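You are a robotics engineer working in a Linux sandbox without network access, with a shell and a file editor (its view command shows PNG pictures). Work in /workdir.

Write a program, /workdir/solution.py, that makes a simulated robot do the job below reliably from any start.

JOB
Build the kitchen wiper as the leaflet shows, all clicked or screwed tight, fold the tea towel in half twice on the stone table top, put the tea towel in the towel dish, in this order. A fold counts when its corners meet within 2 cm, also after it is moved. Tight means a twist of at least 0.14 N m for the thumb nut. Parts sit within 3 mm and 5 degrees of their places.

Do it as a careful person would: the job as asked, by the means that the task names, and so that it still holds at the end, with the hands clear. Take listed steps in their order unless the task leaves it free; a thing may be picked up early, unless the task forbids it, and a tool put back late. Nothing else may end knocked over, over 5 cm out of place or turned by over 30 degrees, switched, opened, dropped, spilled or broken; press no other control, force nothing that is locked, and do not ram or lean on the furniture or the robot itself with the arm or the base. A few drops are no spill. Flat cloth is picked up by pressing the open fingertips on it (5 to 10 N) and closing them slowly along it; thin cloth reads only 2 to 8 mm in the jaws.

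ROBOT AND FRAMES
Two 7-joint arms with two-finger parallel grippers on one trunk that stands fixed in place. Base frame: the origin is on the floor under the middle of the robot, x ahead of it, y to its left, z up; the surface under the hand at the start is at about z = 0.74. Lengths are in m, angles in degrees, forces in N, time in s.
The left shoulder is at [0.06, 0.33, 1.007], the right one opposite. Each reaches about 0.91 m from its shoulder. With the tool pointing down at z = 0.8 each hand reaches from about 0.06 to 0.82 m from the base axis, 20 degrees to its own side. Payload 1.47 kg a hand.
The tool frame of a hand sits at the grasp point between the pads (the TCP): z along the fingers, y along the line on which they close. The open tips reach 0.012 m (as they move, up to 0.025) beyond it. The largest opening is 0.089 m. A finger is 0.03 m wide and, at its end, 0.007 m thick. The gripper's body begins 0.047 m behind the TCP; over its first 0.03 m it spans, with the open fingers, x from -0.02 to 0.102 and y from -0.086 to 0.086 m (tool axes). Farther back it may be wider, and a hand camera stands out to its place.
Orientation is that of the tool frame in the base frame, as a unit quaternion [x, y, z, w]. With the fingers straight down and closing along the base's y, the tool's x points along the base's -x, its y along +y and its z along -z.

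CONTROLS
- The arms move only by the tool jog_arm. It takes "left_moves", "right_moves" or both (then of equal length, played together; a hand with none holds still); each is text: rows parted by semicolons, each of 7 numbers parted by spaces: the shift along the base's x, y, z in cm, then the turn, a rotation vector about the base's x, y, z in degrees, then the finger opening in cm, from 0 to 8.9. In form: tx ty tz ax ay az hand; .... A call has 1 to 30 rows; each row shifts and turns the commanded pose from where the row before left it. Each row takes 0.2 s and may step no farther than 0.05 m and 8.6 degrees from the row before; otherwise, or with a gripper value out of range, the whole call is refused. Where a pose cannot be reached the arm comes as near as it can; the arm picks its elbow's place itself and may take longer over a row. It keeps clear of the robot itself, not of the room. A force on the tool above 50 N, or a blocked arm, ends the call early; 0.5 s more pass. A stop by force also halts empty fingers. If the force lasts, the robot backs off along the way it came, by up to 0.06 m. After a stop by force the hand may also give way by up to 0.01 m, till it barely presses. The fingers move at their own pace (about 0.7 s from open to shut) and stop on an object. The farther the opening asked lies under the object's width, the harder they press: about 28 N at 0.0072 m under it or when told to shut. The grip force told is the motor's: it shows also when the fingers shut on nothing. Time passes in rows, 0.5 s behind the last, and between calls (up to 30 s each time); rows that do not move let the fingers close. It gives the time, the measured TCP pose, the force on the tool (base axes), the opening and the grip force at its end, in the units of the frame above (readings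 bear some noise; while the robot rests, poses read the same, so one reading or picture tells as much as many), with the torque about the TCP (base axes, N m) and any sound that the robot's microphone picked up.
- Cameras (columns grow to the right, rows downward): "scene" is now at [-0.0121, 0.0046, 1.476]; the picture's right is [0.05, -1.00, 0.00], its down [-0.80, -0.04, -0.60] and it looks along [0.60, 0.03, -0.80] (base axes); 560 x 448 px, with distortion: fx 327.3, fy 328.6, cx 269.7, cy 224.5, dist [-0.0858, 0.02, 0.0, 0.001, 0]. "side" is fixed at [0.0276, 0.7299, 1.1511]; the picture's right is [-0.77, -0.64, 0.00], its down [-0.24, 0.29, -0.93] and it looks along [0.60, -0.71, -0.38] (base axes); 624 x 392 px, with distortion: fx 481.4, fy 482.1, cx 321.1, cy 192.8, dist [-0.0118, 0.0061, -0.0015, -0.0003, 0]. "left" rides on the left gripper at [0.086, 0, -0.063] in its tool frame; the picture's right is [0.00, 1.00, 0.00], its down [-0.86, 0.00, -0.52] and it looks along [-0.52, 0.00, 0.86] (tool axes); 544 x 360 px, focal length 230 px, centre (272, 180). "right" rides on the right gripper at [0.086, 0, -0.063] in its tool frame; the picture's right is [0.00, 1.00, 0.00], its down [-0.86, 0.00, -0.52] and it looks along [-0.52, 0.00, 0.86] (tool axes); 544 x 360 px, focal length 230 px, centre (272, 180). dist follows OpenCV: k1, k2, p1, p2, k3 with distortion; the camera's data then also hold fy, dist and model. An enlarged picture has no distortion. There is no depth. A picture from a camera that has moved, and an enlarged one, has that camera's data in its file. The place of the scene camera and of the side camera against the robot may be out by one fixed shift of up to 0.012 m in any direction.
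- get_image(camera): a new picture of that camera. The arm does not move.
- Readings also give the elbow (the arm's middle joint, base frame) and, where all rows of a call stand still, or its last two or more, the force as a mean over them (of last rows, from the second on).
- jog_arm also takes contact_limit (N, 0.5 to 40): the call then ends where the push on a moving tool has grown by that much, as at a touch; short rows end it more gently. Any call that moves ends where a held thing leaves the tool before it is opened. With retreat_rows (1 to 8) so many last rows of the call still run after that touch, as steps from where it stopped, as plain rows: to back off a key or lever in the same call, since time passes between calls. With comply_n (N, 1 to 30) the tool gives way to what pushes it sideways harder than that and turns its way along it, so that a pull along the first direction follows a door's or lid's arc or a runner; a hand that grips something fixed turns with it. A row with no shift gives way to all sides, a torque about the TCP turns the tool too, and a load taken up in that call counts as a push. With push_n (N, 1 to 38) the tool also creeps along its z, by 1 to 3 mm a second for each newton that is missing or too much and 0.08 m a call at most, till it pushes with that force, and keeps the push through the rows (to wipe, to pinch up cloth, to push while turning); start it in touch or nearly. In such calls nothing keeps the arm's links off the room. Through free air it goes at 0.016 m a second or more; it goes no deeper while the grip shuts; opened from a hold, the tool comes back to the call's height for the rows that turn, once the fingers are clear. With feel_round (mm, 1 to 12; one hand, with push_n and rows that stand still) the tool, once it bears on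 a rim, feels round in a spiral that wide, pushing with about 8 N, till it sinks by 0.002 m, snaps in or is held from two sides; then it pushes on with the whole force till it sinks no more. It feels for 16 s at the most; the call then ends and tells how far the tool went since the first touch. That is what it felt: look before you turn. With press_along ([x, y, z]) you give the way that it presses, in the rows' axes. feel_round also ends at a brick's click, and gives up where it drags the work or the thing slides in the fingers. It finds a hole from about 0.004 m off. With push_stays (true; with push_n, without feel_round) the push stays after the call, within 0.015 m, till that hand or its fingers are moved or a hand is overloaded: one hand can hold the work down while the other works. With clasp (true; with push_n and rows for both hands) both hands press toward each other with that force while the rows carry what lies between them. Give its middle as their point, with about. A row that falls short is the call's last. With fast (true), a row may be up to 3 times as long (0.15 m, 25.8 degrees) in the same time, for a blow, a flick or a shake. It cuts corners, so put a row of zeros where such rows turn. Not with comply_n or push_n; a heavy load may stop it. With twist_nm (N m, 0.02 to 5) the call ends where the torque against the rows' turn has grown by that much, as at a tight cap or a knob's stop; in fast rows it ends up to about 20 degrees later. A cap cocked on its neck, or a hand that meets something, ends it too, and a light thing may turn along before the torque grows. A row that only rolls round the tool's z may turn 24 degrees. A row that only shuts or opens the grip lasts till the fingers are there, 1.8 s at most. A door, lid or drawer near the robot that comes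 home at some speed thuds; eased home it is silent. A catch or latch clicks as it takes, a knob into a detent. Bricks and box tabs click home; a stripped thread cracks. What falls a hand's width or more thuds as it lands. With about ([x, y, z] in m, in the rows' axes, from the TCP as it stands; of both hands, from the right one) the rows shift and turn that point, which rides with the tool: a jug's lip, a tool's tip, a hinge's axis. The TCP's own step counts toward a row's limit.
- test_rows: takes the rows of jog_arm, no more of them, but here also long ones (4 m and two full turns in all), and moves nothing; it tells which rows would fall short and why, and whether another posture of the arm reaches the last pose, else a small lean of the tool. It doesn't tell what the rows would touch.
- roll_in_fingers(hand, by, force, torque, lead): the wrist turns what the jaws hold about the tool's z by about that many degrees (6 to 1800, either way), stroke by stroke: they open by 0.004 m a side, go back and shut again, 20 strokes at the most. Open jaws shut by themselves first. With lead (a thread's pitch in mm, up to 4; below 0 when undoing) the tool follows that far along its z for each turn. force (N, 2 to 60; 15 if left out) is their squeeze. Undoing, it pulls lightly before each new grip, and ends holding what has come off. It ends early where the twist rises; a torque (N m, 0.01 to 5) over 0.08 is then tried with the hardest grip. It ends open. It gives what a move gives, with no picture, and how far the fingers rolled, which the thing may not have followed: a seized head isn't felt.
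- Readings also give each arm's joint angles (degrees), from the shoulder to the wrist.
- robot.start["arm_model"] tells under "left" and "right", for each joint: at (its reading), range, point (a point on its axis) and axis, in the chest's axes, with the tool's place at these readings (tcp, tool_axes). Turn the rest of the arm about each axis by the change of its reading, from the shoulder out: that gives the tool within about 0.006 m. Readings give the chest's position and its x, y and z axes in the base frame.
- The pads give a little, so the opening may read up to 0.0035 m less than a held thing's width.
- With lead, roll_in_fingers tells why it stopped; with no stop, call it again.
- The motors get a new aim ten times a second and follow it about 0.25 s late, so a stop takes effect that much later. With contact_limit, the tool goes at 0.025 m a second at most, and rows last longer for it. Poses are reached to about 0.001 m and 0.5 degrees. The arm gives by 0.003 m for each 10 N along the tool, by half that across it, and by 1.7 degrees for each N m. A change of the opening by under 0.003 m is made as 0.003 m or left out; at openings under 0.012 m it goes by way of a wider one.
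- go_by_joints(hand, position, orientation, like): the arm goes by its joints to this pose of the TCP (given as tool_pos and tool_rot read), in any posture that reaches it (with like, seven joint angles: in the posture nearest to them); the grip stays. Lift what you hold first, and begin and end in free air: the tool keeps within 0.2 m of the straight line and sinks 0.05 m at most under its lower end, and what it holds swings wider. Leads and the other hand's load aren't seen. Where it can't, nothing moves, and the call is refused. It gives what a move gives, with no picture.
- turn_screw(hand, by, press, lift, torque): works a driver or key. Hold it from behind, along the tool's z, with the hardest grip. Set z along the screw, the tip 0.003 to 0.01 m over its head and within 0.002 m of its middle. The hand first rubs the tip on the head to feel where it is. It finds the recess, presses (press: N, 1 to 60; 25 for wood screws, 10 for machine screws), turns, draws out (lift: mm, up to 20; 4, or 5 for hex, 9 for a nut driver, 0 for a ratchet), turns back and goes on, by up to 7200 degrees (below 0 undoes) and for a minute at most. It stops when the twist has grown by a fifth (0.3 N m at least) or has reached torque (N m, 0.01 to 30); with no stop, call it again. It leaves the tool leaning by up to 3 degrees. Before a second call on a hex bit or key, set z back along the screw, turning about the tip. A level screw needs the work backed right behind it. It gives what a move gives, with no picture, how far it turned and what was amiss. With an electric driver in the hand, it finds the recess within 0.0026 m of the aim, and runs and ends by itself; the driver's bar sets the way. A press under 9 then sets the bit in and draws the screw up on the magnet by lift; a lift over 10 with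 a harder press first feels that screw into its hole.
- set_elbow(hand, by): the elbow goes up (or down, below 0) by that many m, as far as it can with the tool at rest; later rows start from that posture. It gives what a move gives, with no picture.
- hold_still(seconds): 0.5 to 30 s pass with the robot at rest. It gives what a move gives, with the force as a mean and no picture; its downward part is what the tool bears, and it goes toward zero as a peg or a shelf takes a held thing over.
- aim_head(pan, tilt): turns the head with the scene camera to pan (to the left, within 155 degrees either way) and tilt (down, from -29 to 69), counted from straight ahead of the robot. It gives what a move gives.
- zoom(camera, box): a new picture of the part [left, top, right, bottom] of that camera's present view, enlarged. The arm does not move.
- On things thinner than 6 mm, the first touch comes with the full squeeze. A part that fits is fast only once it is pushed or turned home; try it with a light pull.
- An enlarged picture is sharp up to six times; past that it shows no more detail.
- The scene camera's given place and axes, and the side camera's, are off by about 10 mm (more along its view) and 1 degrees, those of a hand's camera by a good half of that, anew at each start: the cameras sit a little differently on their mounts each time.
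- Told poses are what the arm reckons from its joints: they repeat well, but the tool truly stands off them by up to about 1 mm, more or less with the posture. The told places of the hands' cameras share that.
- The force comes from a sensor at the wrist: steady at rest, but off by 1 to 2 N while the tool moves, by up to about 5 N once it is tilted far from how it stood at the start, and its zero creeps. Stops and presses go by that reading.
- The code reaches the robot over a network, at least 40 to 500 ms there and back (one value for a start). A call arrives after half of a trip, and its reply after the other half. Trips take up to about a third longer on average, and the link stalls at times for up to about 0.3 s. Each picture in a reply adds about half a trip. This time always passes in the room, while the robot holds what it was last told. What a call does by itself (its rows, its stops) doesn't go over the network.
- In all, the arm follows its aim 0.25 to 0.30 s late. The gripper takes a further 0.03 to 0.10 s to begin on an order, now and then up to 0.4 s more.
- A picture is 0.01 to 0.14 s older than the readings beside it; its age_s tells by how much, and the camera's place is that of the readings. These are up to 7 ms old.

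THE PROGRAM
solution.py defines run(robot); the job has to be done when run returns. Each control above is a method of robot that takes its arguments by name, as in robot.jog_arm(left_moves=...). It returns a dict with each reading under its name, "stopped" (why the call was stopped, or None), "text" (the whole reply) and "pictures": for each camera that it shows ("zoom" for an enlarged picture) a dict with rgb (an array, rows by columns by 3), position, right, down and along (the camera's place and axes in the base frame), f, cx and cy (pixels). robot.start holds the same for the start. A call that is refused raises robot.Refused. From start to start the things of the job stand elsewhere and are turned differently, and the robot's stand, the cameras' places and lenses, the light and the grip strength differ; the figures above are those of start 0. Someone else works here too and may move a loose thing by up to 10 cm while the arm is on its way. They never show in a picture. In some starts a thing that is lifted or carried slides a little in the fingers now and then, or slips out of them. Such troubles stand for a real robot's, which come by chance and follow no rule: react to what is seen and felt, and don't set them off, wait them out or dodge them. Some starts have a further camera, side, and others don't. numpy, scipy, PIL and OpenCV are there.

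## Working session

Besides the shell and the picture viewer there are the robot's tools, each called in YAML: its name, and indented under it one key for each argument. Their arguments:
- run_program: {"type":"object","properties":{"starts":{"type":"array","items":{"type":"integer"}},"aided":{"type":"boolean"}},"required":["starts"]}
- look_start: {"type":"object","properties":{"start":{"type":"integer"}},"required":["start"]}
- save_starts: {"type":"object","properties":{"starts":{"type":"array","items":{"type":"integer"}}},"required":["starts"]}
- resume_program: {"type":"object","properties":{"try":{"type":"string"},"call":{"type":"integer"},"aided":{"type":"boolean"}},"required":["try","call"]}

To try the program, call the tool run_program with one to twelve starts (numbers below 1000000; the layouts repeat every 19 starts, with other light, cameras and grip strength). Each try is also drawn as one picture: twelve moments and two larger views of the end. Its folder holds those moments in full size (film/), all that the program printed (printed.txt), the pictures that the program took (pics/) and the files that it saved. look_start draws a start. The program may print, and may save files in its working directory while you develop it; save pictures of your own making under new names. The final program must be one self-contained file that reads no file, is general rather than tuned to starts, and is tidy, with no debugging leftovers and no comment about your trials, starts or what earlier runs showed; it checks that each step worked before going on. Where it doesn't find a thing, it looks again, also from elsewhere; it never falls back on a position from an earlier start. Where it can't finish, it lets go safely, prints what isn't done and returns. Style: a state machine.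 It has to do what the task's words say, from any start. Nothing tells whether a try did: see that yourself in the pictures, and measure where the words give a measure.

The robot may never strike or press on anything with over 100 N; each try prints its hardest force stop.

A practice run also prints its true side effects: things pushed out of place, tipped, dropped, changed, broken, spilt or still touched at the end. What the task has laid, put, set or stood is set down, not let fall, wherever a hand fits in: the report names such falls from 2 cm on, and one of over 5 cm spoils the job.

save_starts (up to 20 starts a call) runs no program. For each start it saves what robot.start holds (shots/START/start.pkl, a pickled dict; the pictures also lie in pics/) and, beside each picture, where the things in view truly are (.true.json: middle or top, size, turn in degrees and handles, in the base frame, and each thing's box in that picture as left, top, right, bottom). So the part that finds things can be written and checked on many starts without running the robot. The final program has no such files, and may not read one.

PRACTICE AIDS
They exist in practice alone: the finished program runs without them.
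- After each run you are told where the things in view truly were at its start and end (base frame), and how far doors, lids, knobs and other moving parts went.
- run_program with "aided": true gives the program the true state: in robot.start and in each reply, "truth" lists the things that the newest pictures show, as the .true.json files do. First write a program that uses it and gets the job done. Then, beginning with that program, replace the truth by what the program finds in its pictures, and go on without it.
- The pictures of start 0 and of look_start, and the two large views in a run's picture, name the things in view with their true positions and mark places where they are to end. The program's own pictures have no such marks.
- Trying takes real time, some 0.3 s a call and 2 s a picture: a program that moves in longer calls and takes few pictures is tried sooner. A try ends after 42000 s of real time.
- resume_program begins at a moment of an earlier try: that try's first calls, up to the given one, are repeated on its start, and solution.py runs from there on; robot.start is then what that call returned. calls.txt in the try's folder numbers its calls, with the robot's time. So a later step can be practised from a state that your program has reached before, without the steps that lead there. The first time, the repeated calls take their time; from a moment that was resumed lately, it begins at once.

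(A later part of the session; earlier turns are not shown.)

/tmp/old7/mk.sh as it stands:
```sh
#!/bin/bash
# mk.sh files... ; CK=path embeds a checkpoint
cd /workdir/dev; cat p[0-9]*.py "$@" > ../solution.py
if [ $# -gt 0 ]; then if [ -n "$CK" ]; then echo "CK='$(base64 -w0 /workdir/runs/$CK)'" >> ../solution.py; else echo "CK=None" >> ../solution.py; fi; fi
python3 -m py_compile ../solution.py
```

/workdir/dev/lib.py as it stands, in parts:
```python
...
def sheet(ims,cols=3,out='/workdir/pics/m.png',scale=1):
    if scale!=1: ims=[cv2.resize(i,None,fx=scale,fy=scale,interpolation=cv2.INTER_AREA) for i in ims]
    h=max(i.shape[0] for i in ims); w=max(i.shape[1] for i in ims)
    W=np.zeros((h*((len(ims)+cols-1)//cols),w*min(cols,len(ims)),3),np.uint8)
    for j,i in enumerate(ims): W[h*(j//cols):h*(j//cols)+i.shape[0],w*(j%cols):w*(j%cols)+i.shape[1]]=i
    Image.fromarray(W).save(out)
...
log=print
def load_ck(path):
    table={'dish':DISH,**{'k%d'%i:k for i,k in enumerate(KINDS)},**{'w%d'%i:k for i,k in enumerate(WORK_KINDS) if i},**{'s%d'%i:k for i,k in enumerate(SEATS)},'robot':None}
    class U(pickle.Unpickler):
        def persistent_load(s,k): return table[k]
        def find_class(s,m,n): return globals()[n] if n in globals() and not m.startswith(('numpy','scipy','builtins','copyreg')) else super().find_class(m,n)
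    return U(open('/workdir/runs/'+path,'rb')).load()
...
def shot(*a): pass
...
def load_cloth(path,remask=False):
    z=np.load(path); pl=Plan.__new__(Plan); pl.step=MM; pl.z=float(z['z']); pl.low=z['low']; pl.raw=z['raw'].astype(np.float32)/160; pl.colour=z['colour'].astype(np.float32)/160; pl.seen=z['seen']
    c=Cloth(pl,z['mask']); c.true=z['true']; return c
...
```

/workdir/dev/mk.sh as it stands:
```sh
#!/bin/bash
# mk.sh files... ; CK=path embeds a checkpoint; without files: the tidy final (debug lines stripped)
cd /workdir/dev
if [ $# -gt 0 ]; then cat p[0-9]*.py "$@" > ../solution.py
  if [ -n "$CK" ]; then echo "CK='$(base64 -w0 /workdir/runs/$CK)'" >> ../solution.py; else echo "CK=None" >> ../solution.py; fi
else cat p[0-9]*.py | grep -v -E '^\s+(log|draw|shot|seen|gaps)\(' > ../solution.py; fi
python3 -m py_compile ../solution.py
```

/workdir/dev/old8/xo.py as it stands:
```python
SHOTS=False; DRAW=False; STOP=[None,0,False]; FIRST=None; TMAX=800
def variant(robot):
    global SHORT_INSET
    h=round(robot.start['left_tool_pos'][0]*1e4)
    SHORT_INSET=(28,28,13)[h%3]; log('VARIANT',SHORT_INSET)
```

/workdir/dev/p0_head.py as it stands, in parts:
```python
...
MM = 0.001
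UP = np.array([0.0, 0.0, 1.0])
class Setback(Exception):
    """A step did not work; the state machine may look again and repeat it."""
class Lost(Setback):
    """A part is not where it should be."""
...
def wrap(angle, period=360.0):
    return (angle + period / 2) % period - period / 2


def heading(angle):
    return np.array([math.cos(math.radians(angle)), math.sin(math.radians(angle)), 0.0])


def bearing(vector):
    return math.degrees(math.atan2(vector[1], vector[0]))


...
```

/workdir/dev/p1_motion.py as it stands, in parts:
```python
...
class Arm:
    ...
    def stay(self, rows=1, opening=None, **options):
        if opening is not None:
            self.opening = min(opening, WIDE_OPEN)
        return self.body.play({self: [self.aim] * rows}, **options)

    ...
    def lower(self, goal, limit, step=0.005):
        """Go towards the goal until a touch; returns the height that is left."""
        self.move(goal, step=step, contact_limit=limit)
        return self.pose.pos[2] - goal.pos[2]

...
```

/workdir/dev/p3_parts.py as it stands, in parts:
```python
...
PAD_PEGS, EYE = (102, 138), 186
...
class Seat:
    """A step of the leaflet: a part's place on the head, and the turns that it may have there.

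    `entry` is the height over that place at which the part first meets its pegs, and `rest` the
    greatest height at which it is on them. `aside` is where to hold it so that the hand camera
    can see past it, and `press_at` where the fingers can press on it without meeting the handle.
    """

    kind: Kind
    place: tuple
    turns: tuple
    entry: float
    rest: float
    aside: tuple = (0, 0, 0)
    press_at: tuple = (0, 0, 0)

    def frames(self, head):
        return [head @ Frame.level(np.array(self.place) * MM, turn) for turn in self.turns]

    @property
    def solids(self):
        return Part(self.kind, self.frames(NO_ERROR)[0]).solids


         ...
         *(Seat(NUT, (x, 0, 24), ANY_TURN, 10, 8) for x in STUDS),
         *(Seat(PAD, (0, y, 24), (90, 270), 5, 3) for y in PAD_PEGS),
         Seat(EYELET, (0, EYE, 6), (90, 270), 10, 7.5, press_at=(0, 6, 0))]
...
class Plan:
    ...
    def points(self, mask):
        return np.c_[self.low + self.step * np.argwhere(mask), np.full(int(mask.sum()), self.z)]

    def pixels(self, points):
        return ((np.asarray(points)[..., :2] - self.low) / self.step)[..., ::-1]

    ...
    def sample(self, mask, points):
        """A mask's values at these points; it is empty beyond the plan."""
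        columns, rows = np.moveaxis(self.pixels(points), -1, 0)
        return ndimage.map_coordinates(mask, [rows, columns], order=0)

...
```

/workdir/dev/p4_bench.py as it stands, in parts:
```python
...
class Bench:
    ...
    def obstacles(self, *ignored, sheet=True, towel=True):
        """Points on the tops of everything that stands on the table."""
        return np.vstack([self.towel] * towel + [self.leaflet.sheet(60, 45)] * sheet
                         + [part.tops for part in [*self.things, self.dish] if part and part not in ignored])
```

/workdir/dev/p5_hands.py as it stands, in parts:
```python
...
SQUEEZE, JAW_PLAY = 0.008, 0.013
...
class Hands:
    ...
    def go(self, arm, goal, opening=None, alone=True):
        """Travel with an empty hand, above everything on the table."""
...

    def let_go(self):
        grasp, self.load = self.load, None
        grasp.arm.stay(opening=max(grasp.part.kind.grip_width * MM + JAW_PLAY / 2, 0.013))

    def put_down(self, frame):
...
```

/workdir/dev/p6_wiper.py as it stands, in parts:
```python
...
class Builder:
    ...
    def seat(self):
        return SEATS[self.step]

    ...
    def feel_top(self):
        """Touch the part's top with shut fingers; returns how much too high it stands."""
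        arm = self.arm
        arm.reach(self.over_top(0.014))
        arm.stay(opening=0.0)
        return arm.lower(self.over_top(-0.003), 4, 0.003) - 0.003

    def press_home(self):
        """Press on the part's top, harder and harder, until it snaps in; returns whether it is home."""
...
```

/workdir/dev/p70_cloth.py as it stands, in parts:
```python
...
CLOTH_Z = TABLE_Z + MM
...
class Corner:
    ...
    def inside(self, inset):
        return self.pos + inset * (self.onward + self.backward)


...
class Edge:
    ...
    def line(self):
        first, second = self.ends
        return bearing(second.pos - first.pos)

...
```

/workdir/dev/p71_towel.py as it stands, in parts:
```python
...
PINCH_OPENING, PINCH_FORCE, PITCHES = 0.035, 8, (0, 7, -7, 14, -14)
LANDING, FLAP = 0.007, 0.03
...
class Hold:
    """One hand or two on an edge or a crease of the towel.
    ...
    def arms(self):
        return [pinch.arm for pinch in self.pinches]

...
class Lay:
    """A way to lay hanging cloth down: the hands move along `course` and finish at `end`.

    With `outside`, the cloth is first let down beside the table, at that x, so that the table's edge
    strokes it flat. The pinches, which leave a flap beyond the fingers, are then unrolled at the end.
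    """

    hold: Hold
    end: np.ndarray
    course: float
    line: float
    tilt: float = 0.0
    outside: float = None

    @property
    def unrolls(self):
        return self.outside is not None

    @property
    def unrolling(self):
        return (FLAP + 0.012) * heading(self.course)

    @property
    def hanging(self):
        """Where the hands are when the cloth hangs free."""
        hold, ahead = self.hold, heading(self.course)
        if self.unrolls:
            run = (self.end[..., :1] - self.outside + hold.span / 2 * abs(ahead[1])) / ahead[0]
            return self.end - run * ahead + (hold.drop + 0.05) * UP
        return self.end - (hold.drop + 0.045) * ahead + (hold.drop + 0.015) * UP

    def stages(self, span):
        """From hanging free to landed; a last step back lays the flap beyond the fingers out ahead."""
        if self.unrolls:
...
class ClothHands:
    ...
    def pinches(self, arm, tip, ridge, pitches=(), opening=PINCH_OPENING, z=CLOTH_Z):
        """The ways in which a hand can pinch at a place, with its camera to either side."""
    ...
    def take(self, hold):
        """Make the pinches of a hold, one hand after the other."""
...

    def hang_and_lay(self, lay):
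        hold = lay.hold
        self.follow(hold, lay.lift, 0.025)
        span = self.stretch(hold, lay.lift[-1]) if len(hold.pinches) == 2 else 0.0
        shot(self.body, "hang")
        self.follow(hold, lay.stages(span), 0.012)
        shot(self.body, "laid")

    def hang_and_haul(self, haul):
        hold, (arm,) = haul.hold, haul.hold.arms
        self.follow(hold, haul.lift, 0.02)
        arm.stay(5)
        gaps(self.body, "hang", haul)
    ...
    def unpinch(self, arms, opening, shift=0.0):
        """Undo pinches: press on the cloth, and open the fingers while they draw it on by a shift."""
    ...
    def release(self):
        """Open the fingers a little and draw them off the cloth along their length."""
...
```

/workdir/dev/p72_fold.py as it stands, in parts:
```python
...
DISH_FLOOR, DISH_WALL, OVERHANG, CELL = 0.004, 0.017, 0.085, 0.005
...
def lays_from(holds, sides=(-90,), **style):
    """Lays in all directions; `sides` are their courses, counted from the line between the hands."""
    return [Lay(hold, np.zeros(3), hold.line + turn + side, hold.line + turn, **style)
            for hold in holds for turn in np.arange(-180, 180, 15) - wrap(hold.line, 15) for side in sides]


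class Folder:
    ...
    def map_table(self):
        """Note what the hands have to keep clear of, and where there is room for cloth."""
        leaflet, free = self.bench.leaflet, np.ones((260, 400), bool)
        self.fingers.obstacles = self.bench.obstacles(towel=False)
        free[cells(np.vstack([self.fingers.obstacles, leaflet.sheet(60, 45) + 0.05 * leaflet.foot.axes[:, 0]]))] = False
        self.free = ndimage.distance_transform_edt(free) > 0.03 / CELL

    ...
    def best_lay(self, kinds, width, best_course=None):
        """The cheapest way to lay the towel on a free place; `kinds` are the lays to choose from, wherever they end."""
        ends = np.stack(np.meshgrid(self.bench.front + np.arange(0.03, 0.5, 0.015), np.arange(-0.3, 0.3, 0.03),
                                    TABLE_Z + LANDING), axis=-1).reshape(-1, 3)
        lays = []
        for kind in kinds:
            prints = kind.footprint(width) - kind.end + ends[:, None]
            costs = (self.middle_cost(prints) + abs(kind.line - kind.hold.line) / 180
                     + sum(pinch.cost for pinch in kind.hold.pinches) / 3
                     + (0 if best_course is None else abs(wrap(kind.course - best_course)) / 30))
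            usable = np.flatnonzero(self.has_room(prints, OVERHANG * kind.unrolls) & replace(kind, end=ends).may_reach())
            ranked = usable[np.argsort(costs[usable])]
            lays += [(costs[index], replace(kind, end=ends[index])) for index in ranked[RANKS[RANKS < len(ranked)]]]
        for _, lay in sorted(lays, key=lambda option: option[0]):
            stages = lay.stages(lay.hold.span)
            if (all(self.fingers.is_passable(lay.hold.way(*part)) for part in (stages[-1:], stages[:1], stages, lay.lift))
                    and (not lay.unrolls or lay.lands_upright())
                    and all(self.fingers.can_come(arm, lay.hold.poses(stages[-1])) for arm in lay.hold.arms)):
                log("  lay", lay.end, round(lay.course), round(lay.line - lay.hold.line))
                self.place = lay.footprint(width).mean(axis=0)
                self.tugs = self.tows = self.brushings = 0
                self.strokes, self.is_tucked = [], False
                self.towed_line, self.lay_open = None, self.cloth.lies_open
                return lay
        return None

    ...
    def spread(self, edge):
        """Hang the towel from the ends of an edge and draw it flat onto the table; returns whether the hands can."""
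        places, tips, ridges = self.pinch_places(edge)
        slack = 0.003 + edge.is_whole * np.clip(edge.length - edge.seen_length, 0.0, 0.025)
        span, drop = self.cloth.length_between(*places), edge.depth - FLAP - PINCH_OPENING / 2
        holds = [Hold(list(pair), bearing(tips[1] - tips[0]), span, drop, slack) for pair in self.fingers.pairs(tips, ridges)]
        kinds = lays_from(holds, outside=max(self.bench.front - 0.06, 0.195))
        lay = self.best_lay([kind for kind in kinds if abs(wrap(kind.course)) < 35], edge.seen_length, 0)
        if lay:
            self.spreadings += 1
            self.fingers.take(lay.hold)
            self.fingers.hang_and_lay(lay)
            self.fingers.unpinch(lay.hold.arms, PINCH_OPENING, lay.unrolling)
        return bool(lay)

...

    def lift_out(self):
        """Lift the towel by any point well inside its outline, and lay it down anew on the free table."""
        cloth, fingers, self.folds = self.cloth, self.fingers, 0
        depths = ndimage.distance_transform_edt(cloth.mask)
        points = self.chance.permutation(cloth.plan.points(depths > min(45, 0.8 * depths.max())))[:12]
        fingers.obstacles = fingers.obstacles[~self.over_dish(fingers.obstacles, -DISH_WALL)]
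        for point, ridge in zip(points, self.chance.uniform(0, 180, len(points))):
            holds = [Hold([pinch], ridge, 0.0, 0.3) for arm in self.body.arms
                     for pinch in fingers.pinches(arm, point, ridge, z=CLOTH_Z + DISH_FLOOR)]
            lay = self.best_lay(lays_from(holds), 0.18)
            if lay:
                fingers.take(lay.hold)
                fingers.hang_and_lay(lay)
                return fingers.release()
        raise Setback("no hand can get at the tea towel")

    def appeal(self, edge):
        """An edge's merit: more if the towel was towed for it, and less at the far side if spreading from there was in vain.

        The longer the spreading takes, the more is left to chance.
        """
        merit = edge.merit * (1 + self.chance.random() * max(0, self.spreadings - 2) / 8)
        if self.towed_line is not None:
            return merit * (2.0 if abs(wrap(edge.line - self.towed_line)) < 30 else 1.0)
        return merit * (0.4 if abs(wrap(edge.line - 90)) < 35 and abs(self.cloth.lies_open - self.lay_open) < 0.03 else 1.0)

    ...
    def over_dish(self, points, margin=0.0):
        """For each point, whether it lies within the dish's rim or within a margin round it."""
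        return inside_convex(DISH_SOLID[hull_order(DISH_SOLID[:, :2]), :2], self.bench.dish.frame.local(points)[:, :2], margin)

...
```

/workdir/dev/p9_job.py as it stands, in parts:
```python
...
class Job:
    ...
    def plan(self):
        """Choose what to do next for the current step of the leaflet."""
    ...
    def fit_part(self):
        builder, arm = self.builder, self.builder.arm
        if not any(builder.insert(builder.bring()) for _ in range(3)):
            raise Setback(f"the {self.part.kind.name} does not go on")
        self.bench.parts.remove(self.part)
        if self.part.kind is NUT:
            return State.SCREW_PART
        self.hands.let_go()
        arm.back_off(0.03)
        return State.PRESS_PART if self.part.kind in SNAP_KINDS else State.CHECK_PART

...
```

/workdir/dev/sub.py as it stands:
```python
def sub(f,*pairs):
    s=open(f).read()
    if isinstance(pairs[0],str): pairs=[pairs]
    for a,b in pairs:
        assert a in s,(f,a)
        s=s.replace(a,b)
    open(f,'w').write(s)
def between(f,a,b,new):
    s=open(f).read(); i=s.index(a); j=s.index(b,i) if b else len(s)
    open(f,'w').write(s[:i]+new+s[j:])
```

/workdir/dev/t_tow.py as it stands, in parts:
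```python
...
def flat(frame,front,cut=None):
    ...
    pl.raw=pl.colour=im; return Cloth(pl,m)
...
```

View /workdir/pics/m.png

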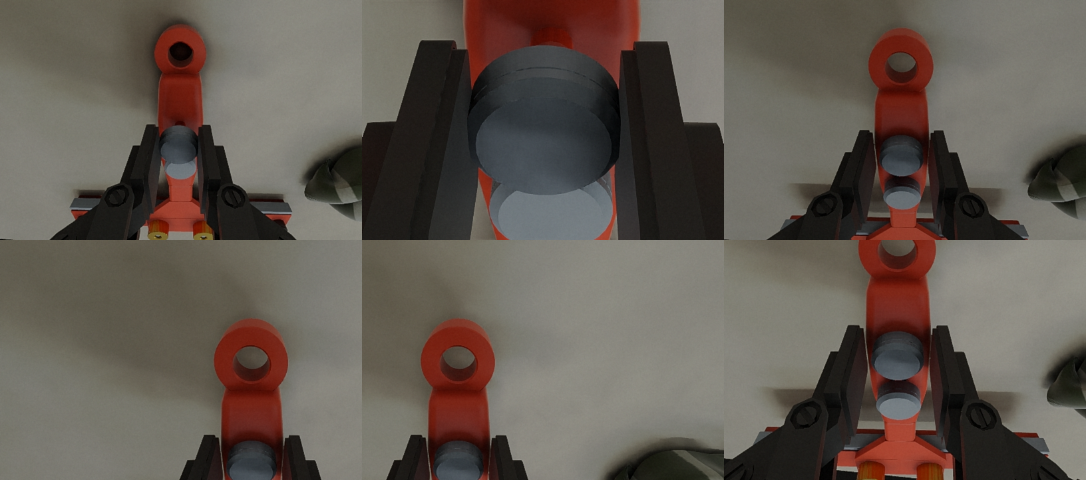

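```bash
cd /workdir/dev; cat > e.py <<'E'
from sub import *
sub('p5_hands.py','''    def let_go(self):
        grasp, self.load = self.load, None
        grasp.arm.stay(opening=max(grasp.part.kind.grip_width * MM + JAW_PLAY / 2, 0.013))
''','''    def let_go(self, least_opening=0.0):
        grasp, self.load = self.load, None
        grasp.arm.stay(opening=max(grasp.part.kind.grip_width * MM + JAW_PLAY / 2, 0.013, least_opening))
''')
sub('p3_parts.py','''can press on it without meeting the handle.
    """
''','''can press on it without meeting the handle.
    `opening` is how far they have to open so that they do not wedge on the work when they let go.
    """
''')
sub('p3_parts.py','''    press_at: tuple = (0, 0, 0)
''','''    press_at: tuple = (0, 0, 0)
    opening: float = 0.0
''')
sub('p3_parts.py','(90, 270), 5, 3) for y in PAD_PEGS','(90, 270), 5, 3, opening=41) for y in PAD_PEGS')
sub('p9_job.py','''        self.hands.let_go()
''','''        self.hands.let_go(builder.seat.opening * MM)
''')
sub('p6_wiper.py','''        arm.stay(opening=0.0)
        return arm.lower(self.over_top''','''        arm.stay(opening=0.0)
        if arm.width > 3 * MM:
            raise Lost("the wiper hangs in the fingers")
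        return arm.lower(self.over_top''')
sub('p71_towel.py','''    With `outside`, the cloth is first let down beside the table, at that x, so that the table's edge
    strokes it flat. The pinches, which leave a flap beyond the fingers, are then unrolled at the end.
''','''    With `outside`, the cloth is first let down beside the table, at that x, so that the table's edge
    strokes it flat. With `unrolls`, the pinches, which leave a flap beyond the fingers, are unrolled at the end.
''')
sub('p71_towel.py','''    outside: float = None

    @property
    def unrolls(self):
        return self.outside is not None
''','''    outside: float = None
    unrolls: bool = False
''')
sub('p71_towel.py','''        if self.unrolls:
            run = (''','''        if self.outside:
            run = (''')
sub('p71_towel.py','''        if self.unrolls:
            beyond = self.end + (FLAP - 0.02) * (heading(self.course) + 1.15 * UP)
            way = [self.hanging - 0.15 * UP, beyond, self.end - 0.003 * UP]
        else:
            way = [(self.hanging + self.end) / 2, self.end]
        stages = [np.array([*middle, self.line, span, 0.0]) for middle in (self.hanging, *way)]
''','''        way = [self.hanging, self.hanging - 0.15 * UP if self.outside else (self.hanging + self.end) / 2]
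        beyond = self.end + (FLAP - 0.02) * (heading(self.course) + 1.15 * UP)
        way += [beyond, self.end - 0.003 * UP] if self.unrolls else [self.end]
        stages = [np.array([*middle, self.line, span, 0.0]) for middle in way]
''')
sub('p72_fold.py','OVERHANG * kind.unrolls)','OVERHANG * bool(kind.outside))')
sub('p72_fold.py','outside=max(self.bench.front - 0.06, 0.195))','outside=max(self.bench.front - 0.06, 0.195), unrolls=True)')
between('p72_fold.py','    def lift_out(self):','    def appeal(self, edge):','''    def lifting_places(self):
        """Where to lift the towel, best first: a point, the pinch's ridge, and how far the cloth hangs down from there."""
        cloth, chance = self.cloth, self.chance
        depths = ndimage.distance_transform_edt(cloth.mask)
        for bend in sorted(cloth.bends, key=lambda bend: 0.6 * chance.random() - bend.merit):
            if cloth.plan.sample(depths, [bend.inside(FLAP)])[0] > 20:
                yield bend.inside(FLAP), bearing(bend.onward if bend.way == 1 else bend.backward), 0.39
        for point in chance.permutation(cloth.plan.points(depths > min(45, 0.8 * depths.max())))[:12]:
            yield point, chance.uniform(0, 180), 0.3

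    def lift_out(self):
        """Lift the towel with one hand so that its folds fall out, and lay it down across the free table."""
        fingers, self.folds = self.fingers, 0
        fingers.obstacles = fingers.obstacles[~self.over_dish(fingers.obstacles, -DISH_WALL)]
        for point, ridge, drop in self.lifting_places():
            holds = [Hold([pinch], ridge, 0.0, drop) for arm in self.body.arms
                     for pinch in fingers.pinches(arm, point, ridge, z=CLOTH_Z + DISH_FLOOR)]
            outwards = 90 * np.sign(wrap(bearing(point - self.cloth.middle) - ridge))
            lay = self.best_lay(lays_from(holds, (outwards,), unrolls=True), 0.18)
            if lay:
                log("  lifted", point, drop)
                return fingers.carry_out(lay)
        raise Setback("no hand can get at the tea towel")

''')
sub('p72_fold.py','''            self.fingers.take(lay.hold)
            self.fingers.hang_and_lay(lay)
            self.fingers.unpinch(lay.hold.arms, PINCH_OPENING, lay.unrolling)
''','''            self.fingers.carry_out(lay)
''')
sub('p72_fold.py','''                self.fingers.take(lay.hold)
                self.fingers.hang_and_lay(lay)
                self.fingers.release()
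''','''                self.fingers.carry_out(lay)
''')
sub('p71_towel.py','''    def hang_and_lay(self, lay):
        hold = lay.hold
''','''    def carry_out(self, lay):
        """Pinch the towel, let it hang, lay it down and let go."""
        hold = lay.hold
        self.take(hold)
''')
sub('p71_towel.py','''        shot(self.body, "laid")
''','''        shot(self.body, "laid")
        if lay.unrolls:
            self.unpinch(hold.arms, PINCH_OPENING, lay.unrolling)
        else:
            self.release()
''')
E
cat sub.py; python3 e.py; grep -n "def appeal" p72_fold.py; ./mk.sh; python3 t_unused.py
cat > t_lo.py <<'E'
exec(open('/workdir/dev/lib.py').read())
import time
ims=[]
for run in ('073_start119','073_start120','073_start121','073_start123','073_start125','072_start115'):
    d='/workdir/runs/'+run; cks=[l.split()[1] for l in open(d+'/log.txt') if l.startswith('CHECKPOINT') and 'look_at_towel' in l]; pl=sorted(glob.glob(d+'/s*_plan.npz'))
    for k in (-2,-1):
        job=load_ck(run+'/ck%04d.pkl'%int(cks[k])); F=job.folder; F.fingers.cloth=c=load_cloth(pl[k]); F.map_table(); got=[]
        F.fingers.carry_out=got.append; t=time.time()
        try: F.lift_out()
        except Setback as e: print(e)
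        print(run,k,round(time.time()-t,1),[round(float(b.merit),2) for b in c.bends],got and got[0].hold.arms[0].side)
        im=np.clip(c.plan.raw*200,0,255).astype(np.uint8); P=lambda p:tuple(c.plan.pixels(p).round().astype(int).tolist())
        for q in c.true: cv2.circle(im,P(q),3,(255,0,255),-1)
        if got: p=got[0].hold.pinches[0]; cv2.line(im,P(p.tip-0.015*heading(p.yaw)),P(p.tip+0.015*heading(p.yaw)),(255,0,0),3)
        m=P(c.middle); ims.append(np.pad(im,((150,150),(150,150),(0,0)))[m[1]:m[1]+300,m[0]:m[0]+300][::-1,::-1])
sheet(ims,6,scale=0.6)
E
python3 t_lo.py 2>&1 | cut -c1-150
```

```text
def sub(f,*pairs):
    s=open(f).read()
    if isinstance(pairs[0],str): pairs=[pairs]
    for a,b in pairs:
        assert a in s,(f,a)
        s=s.replace(a,b)
    open(f,'w').write(s)
def between(f,a,b,new):
    s=open(f).read(); i=s.index(a); j=s.index(b,i) if b else len(s)
    open(f,'w').write(s[:i]+new+s[j:])
256:    def appeal(self, edge):
attrs never read set()
undefined set()
long lines 0 132
  lay [ 0.487 -0.15   0.747] -105 71
  lifted [ 0.3729 -0.0728  0.741 ] 0.39
073_start119 -2 0.6 [0.41, 0.96, 0.95, 0.94] left
  lay [ 0.487 -0.15   0.747] -105 71
  lifted [ 0.5391 -0.4522  0.741 ] 0.39
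073_start119 -1 0.3 [0.78, 0.94, 0.91, 0.0, 0.85] right
  lay [0.566 0.15  0.747] 75 75
  lifted [ 0.426 -0.067  0.741] 0.39
073_start120 -2 0.6 [0.79, 0.96, 0.96, 0.73] left
  lay [ 0.566 -0.15   0.747] -75 -73
  lifted [ 0.5324 -0.4055  0.741 ] 0.39
073_start120 -1 0.3 [0.0, 0.96, 0.72, 0.0, 0.0, 0.71] right
  lay [ 0.477 -0.18   0.747] -105 68
  lifted [ 0.4219 -0.0721  0.741 ] 0.39
073_start121 -2 0.6 [0.72, 0.97, 0.97, 0.96] left
  lay [0.567 0.12  0.747] 75 70
  lifted [ 0.6639 -0.6296  0.741 ] 0.39
073_start121 -1 0.3 [0.7, 0.92, 0.87, 0.0, 0.81] right
  lay [ 0.51  -0.18   0.747] -90 87
  lifted [ 0.4687 -0.0723  0.741 ] 0.39
073_start123 -2 0.6 [0.32, 0.97, 0.96, 0.94] left
  lay [0.525 0.12  0.747] 90 80
  lifted [ 0.6872 -0.6311  0.741 ] 0.39
073_start123 -1 0.3 [0.61, 0.93, 0.86, 0.0, 0.0] right
  lay [ 0.566 -0.15   0.747] -75 -12
  lifted [ 0.6203 -0.0417  0.741 ] 0.39
073_start125 -2 0.5 [0.0, 0.0, 0.0, 0.0, 0.0, 0.62, 0.56, 0.0, 0.4, 0.3] right
  lay [0.476 0.15  0.747] -255 -44
  lifted [0.5068 0.0814 0.741 ] 0.39
073_start125 -1 0.5 [0.0, 0.0, 0.0, 0.0, 0.0, 0.0, 0.0, 0.0, 0.0, 0.6] right
  lay [ 0.558 -0.15   0.747] -90 0
  lifted [ 0.5078 -0.148   0.741 ] 0.39
072_start115 -2 0.5 [0.92, 0.91, 0.64, 0.0] right
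  lay [ 0.558 -0.15   0.747] -90 0
  lifted [ 0.7015 -0.146   0.741 ] 0.39
072_start115 -1 0.2 [0.95, 0.89, 0.31, 0.0] right
```

View /workdir/pics/m.png

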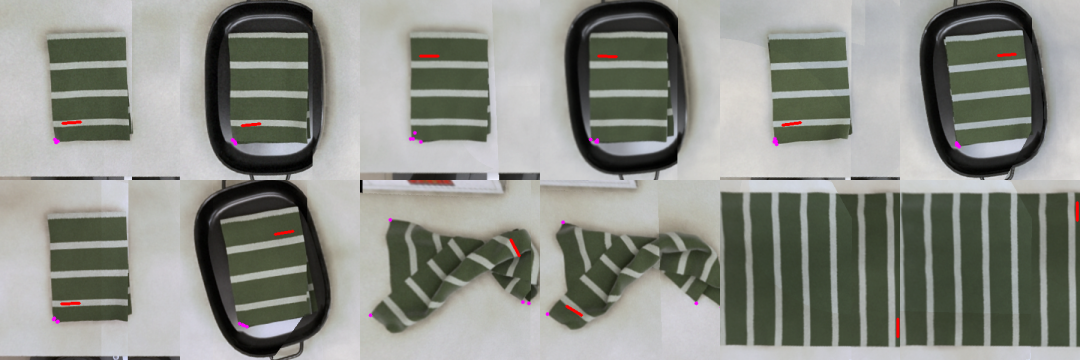

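```bash
cd /workdir/dev; ls; cat mk.sh; cat xo.py; echo ----; cat xo_lift.py; echo ----; cat xo_inj.py
```

```text
after.py
cyc.py
e.py
ends.py
g1.pkl
g2.pkl
geo.pkl
geo1.py
geo2.py
geo3.py
geo4.py
hauls.py
holds.py
kin.py
lg.sh
lib.py
looks.py
mk.sh
mont.py
old10
old11
old12
old13
old4
old5
old6
old7
old8
old9
p0_head.py
p1_motion.py
p2_vision.py
p3_parts.py
p4_bench.py
p5_hands.py
p6_wiper.py
p70_cloth.py
p71_towel.py
p72_fold.py
p8_survey.py
p9_job.py
res.sh
stows.py
sub.py
sumry.sh
t_118.py
t_134.py
t_134b.py
t_134c.py
t_a.py
t_b.py
t_blade.py
t_c.py
t_cl.py
t_d.py
t_d2.py
t_d96.py
t_dec.py
t_det.py
t_dish.py
t_e.py
t_ear.py
t_ear2.py
t_ear3.py
t_env.py
t_eye.py
t_f.py
t_f2.py
t_fake.py
t_ff.py
t_g.py
t_geo.py
t_gr.py
t_grain.py
t_h.py
t_h2.py
t_h3.py
t_i.py
t_j.py
t_k.py
t_lay.py
t_lift.py
t_lo.py
t_loss.py
t_mt.py
t_nut.py
t_pin.py
t_seq.py
t_show.py
t_site.py
t_sp.py
t_srch.py
t_st0.py
t_st1.py
t_st2.py
t_sz.py
t_tow.py
t_tw0.py
t_tw1.py
t_unused.py
t_wb.py
t_wb2.py
x1.py
x2.py
x3.py
x4.py
x5.py
x6.py
x7.py
x8.py
x_base.py
xdev.py
xe.py
xh.py
xj.py
xk.py
xl.py
xo.py
xo_inj.py
xo_lift.py
xs.py
xt.py
#!/bin/bash
# mk.sh files... ; CK=path embeds a checkpoint; without files: the tidy final (debug lines stripped)
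cd /workdir/dev
if [ $# -gt 0 ]; then cat p[0-9]*.py "$@" > ../solution.py
  if [ -n "$CK" ]; then echo "CK='$(base64 -w0 /workdir/runs/$CK)'" >> ../solution.py; else echo "CK=None" >> ../solution.py; fi
else cat p[0-9]*.py | grep -v -E '^\s+(log|draw|shot|seen|gaps)\(' > ../solution.py; fi
python3 -m py_compile ../solution.py
SHOTS=False; DRAW=False; STOP=[None,0,False]; FIRST=None; TMAX=1100
def variant(robot): pass
----
SHOTS=False; DRAW=False; STOP=[None,0,False]; FIRST=None; TMAX=1300
CYC=[0]
def variant(robot): pass
_lat=Job.look_at_towel
def _look(self):
    r=_lat(self)
    if r is State.STOW_TOWEL: log('VARIANT',SCOOP_BITE,4)
    if r is State.DONE and CYC[0]<2 and self.body.readings['time_s']<T0[0]+750:
        CYC[0]+=1; log('FIRSTDONE'); return State.LIFT_TOWEL_OUT
    return r
Job.look_at_towel=_look
----
SHOTS=False; DRAW=False; STOP=['find_dish',0,False]; FIRST=None; TMAX=1300
INJ={}; RNG=[None]
def variant(robot):
    r=RNG[0]=np.random.default_rng(int(abs(robot.start['left_tool_pos'][0]*1e4+robot.start['right_tool_pos'][1]*1e6)))
    INJ[int(r.choice([0,1]))]='offset'; INJ[int(r.choice([2,3,4,5]))]=r.choice(['offset','topple'])
    if r.random()<0.5: INJ[6]='offset'
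    INJ[7]=r.choice(['offset','topple']); 
    if r.random()<0.4: INJ[8]='screw'
    if r.random()<0.5: INJ[9]='offset'
    else: INJ[11]=r.choice(['offset','topple'])
    log('INJECT PLAN',INJ)
_ins=Builder.insert
def _insert(self,frame):
    if INJ.get(self.step)=='offset':
        del INJ[self.step]; r=RNG[0]; a=self.arm; k=self.seat.kind; y,l=yaw_and_lean(a.aim)
        d=heading(r.uniform(0,360))*r.uniform(0,0.012); t=0 if k.is_round else r.uniform(-15,15)
        log('INJECT offset',k.name,d,t)
        a.move(tool_frame(a.aim.pos+d-0.003*UP,y+t,l)); o=a.opening; a.stay(opening=k.grip_width*MM+0.013); a.move(a.aim.raised(0.05)); a.stay(opening=o)
        self.hands.move_load([a.aim])
    return _ins(self,frame)
Builder.insert=_insert
_bring=Builder.bring
def _b(self):
    if INJ.get(self.step)=='topple':
        del INJ[self.step]; g=self.hands.load; g.tipping=68; log('INJECT topple',g.part.kind.name)
        self.hands.put_down(self.free_spot(g)); raise Lost('injected topple')
    return _bring(self)
Builder.bring=_b
_stroke=Builder.stroke; NS=[0]
def _s(self,*a):
    r=_stroke(self,*a)
    if INJ.get(self.step)=='screw': del INJ[self.step]; log('INJECT screw'); raise Lost('injected screw')
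    return r
Builder.stroke=_s
_insp=Surveyor.inspect
def _i(self,part,step):
    _insp(self,part,step); b=self.hands.body
    log('  INSPECTED',part.kind.name,part.lies_flat,(part.middle*1000).round(1),'tilt',round(math.degrees(math.acos(min(1,part.frame.axes[2,2])))),'true',[(np.round(np.array(x['centre'])*1000).tolist(),x['tilt']) for x in truth(b,'wiper head' if part is self.bench.work else part.kind.name) if distance(x['centre'],part.middle)<(0.03 if part.kind.is_round else 0.15)])
Surveyor.inspect=_i
```

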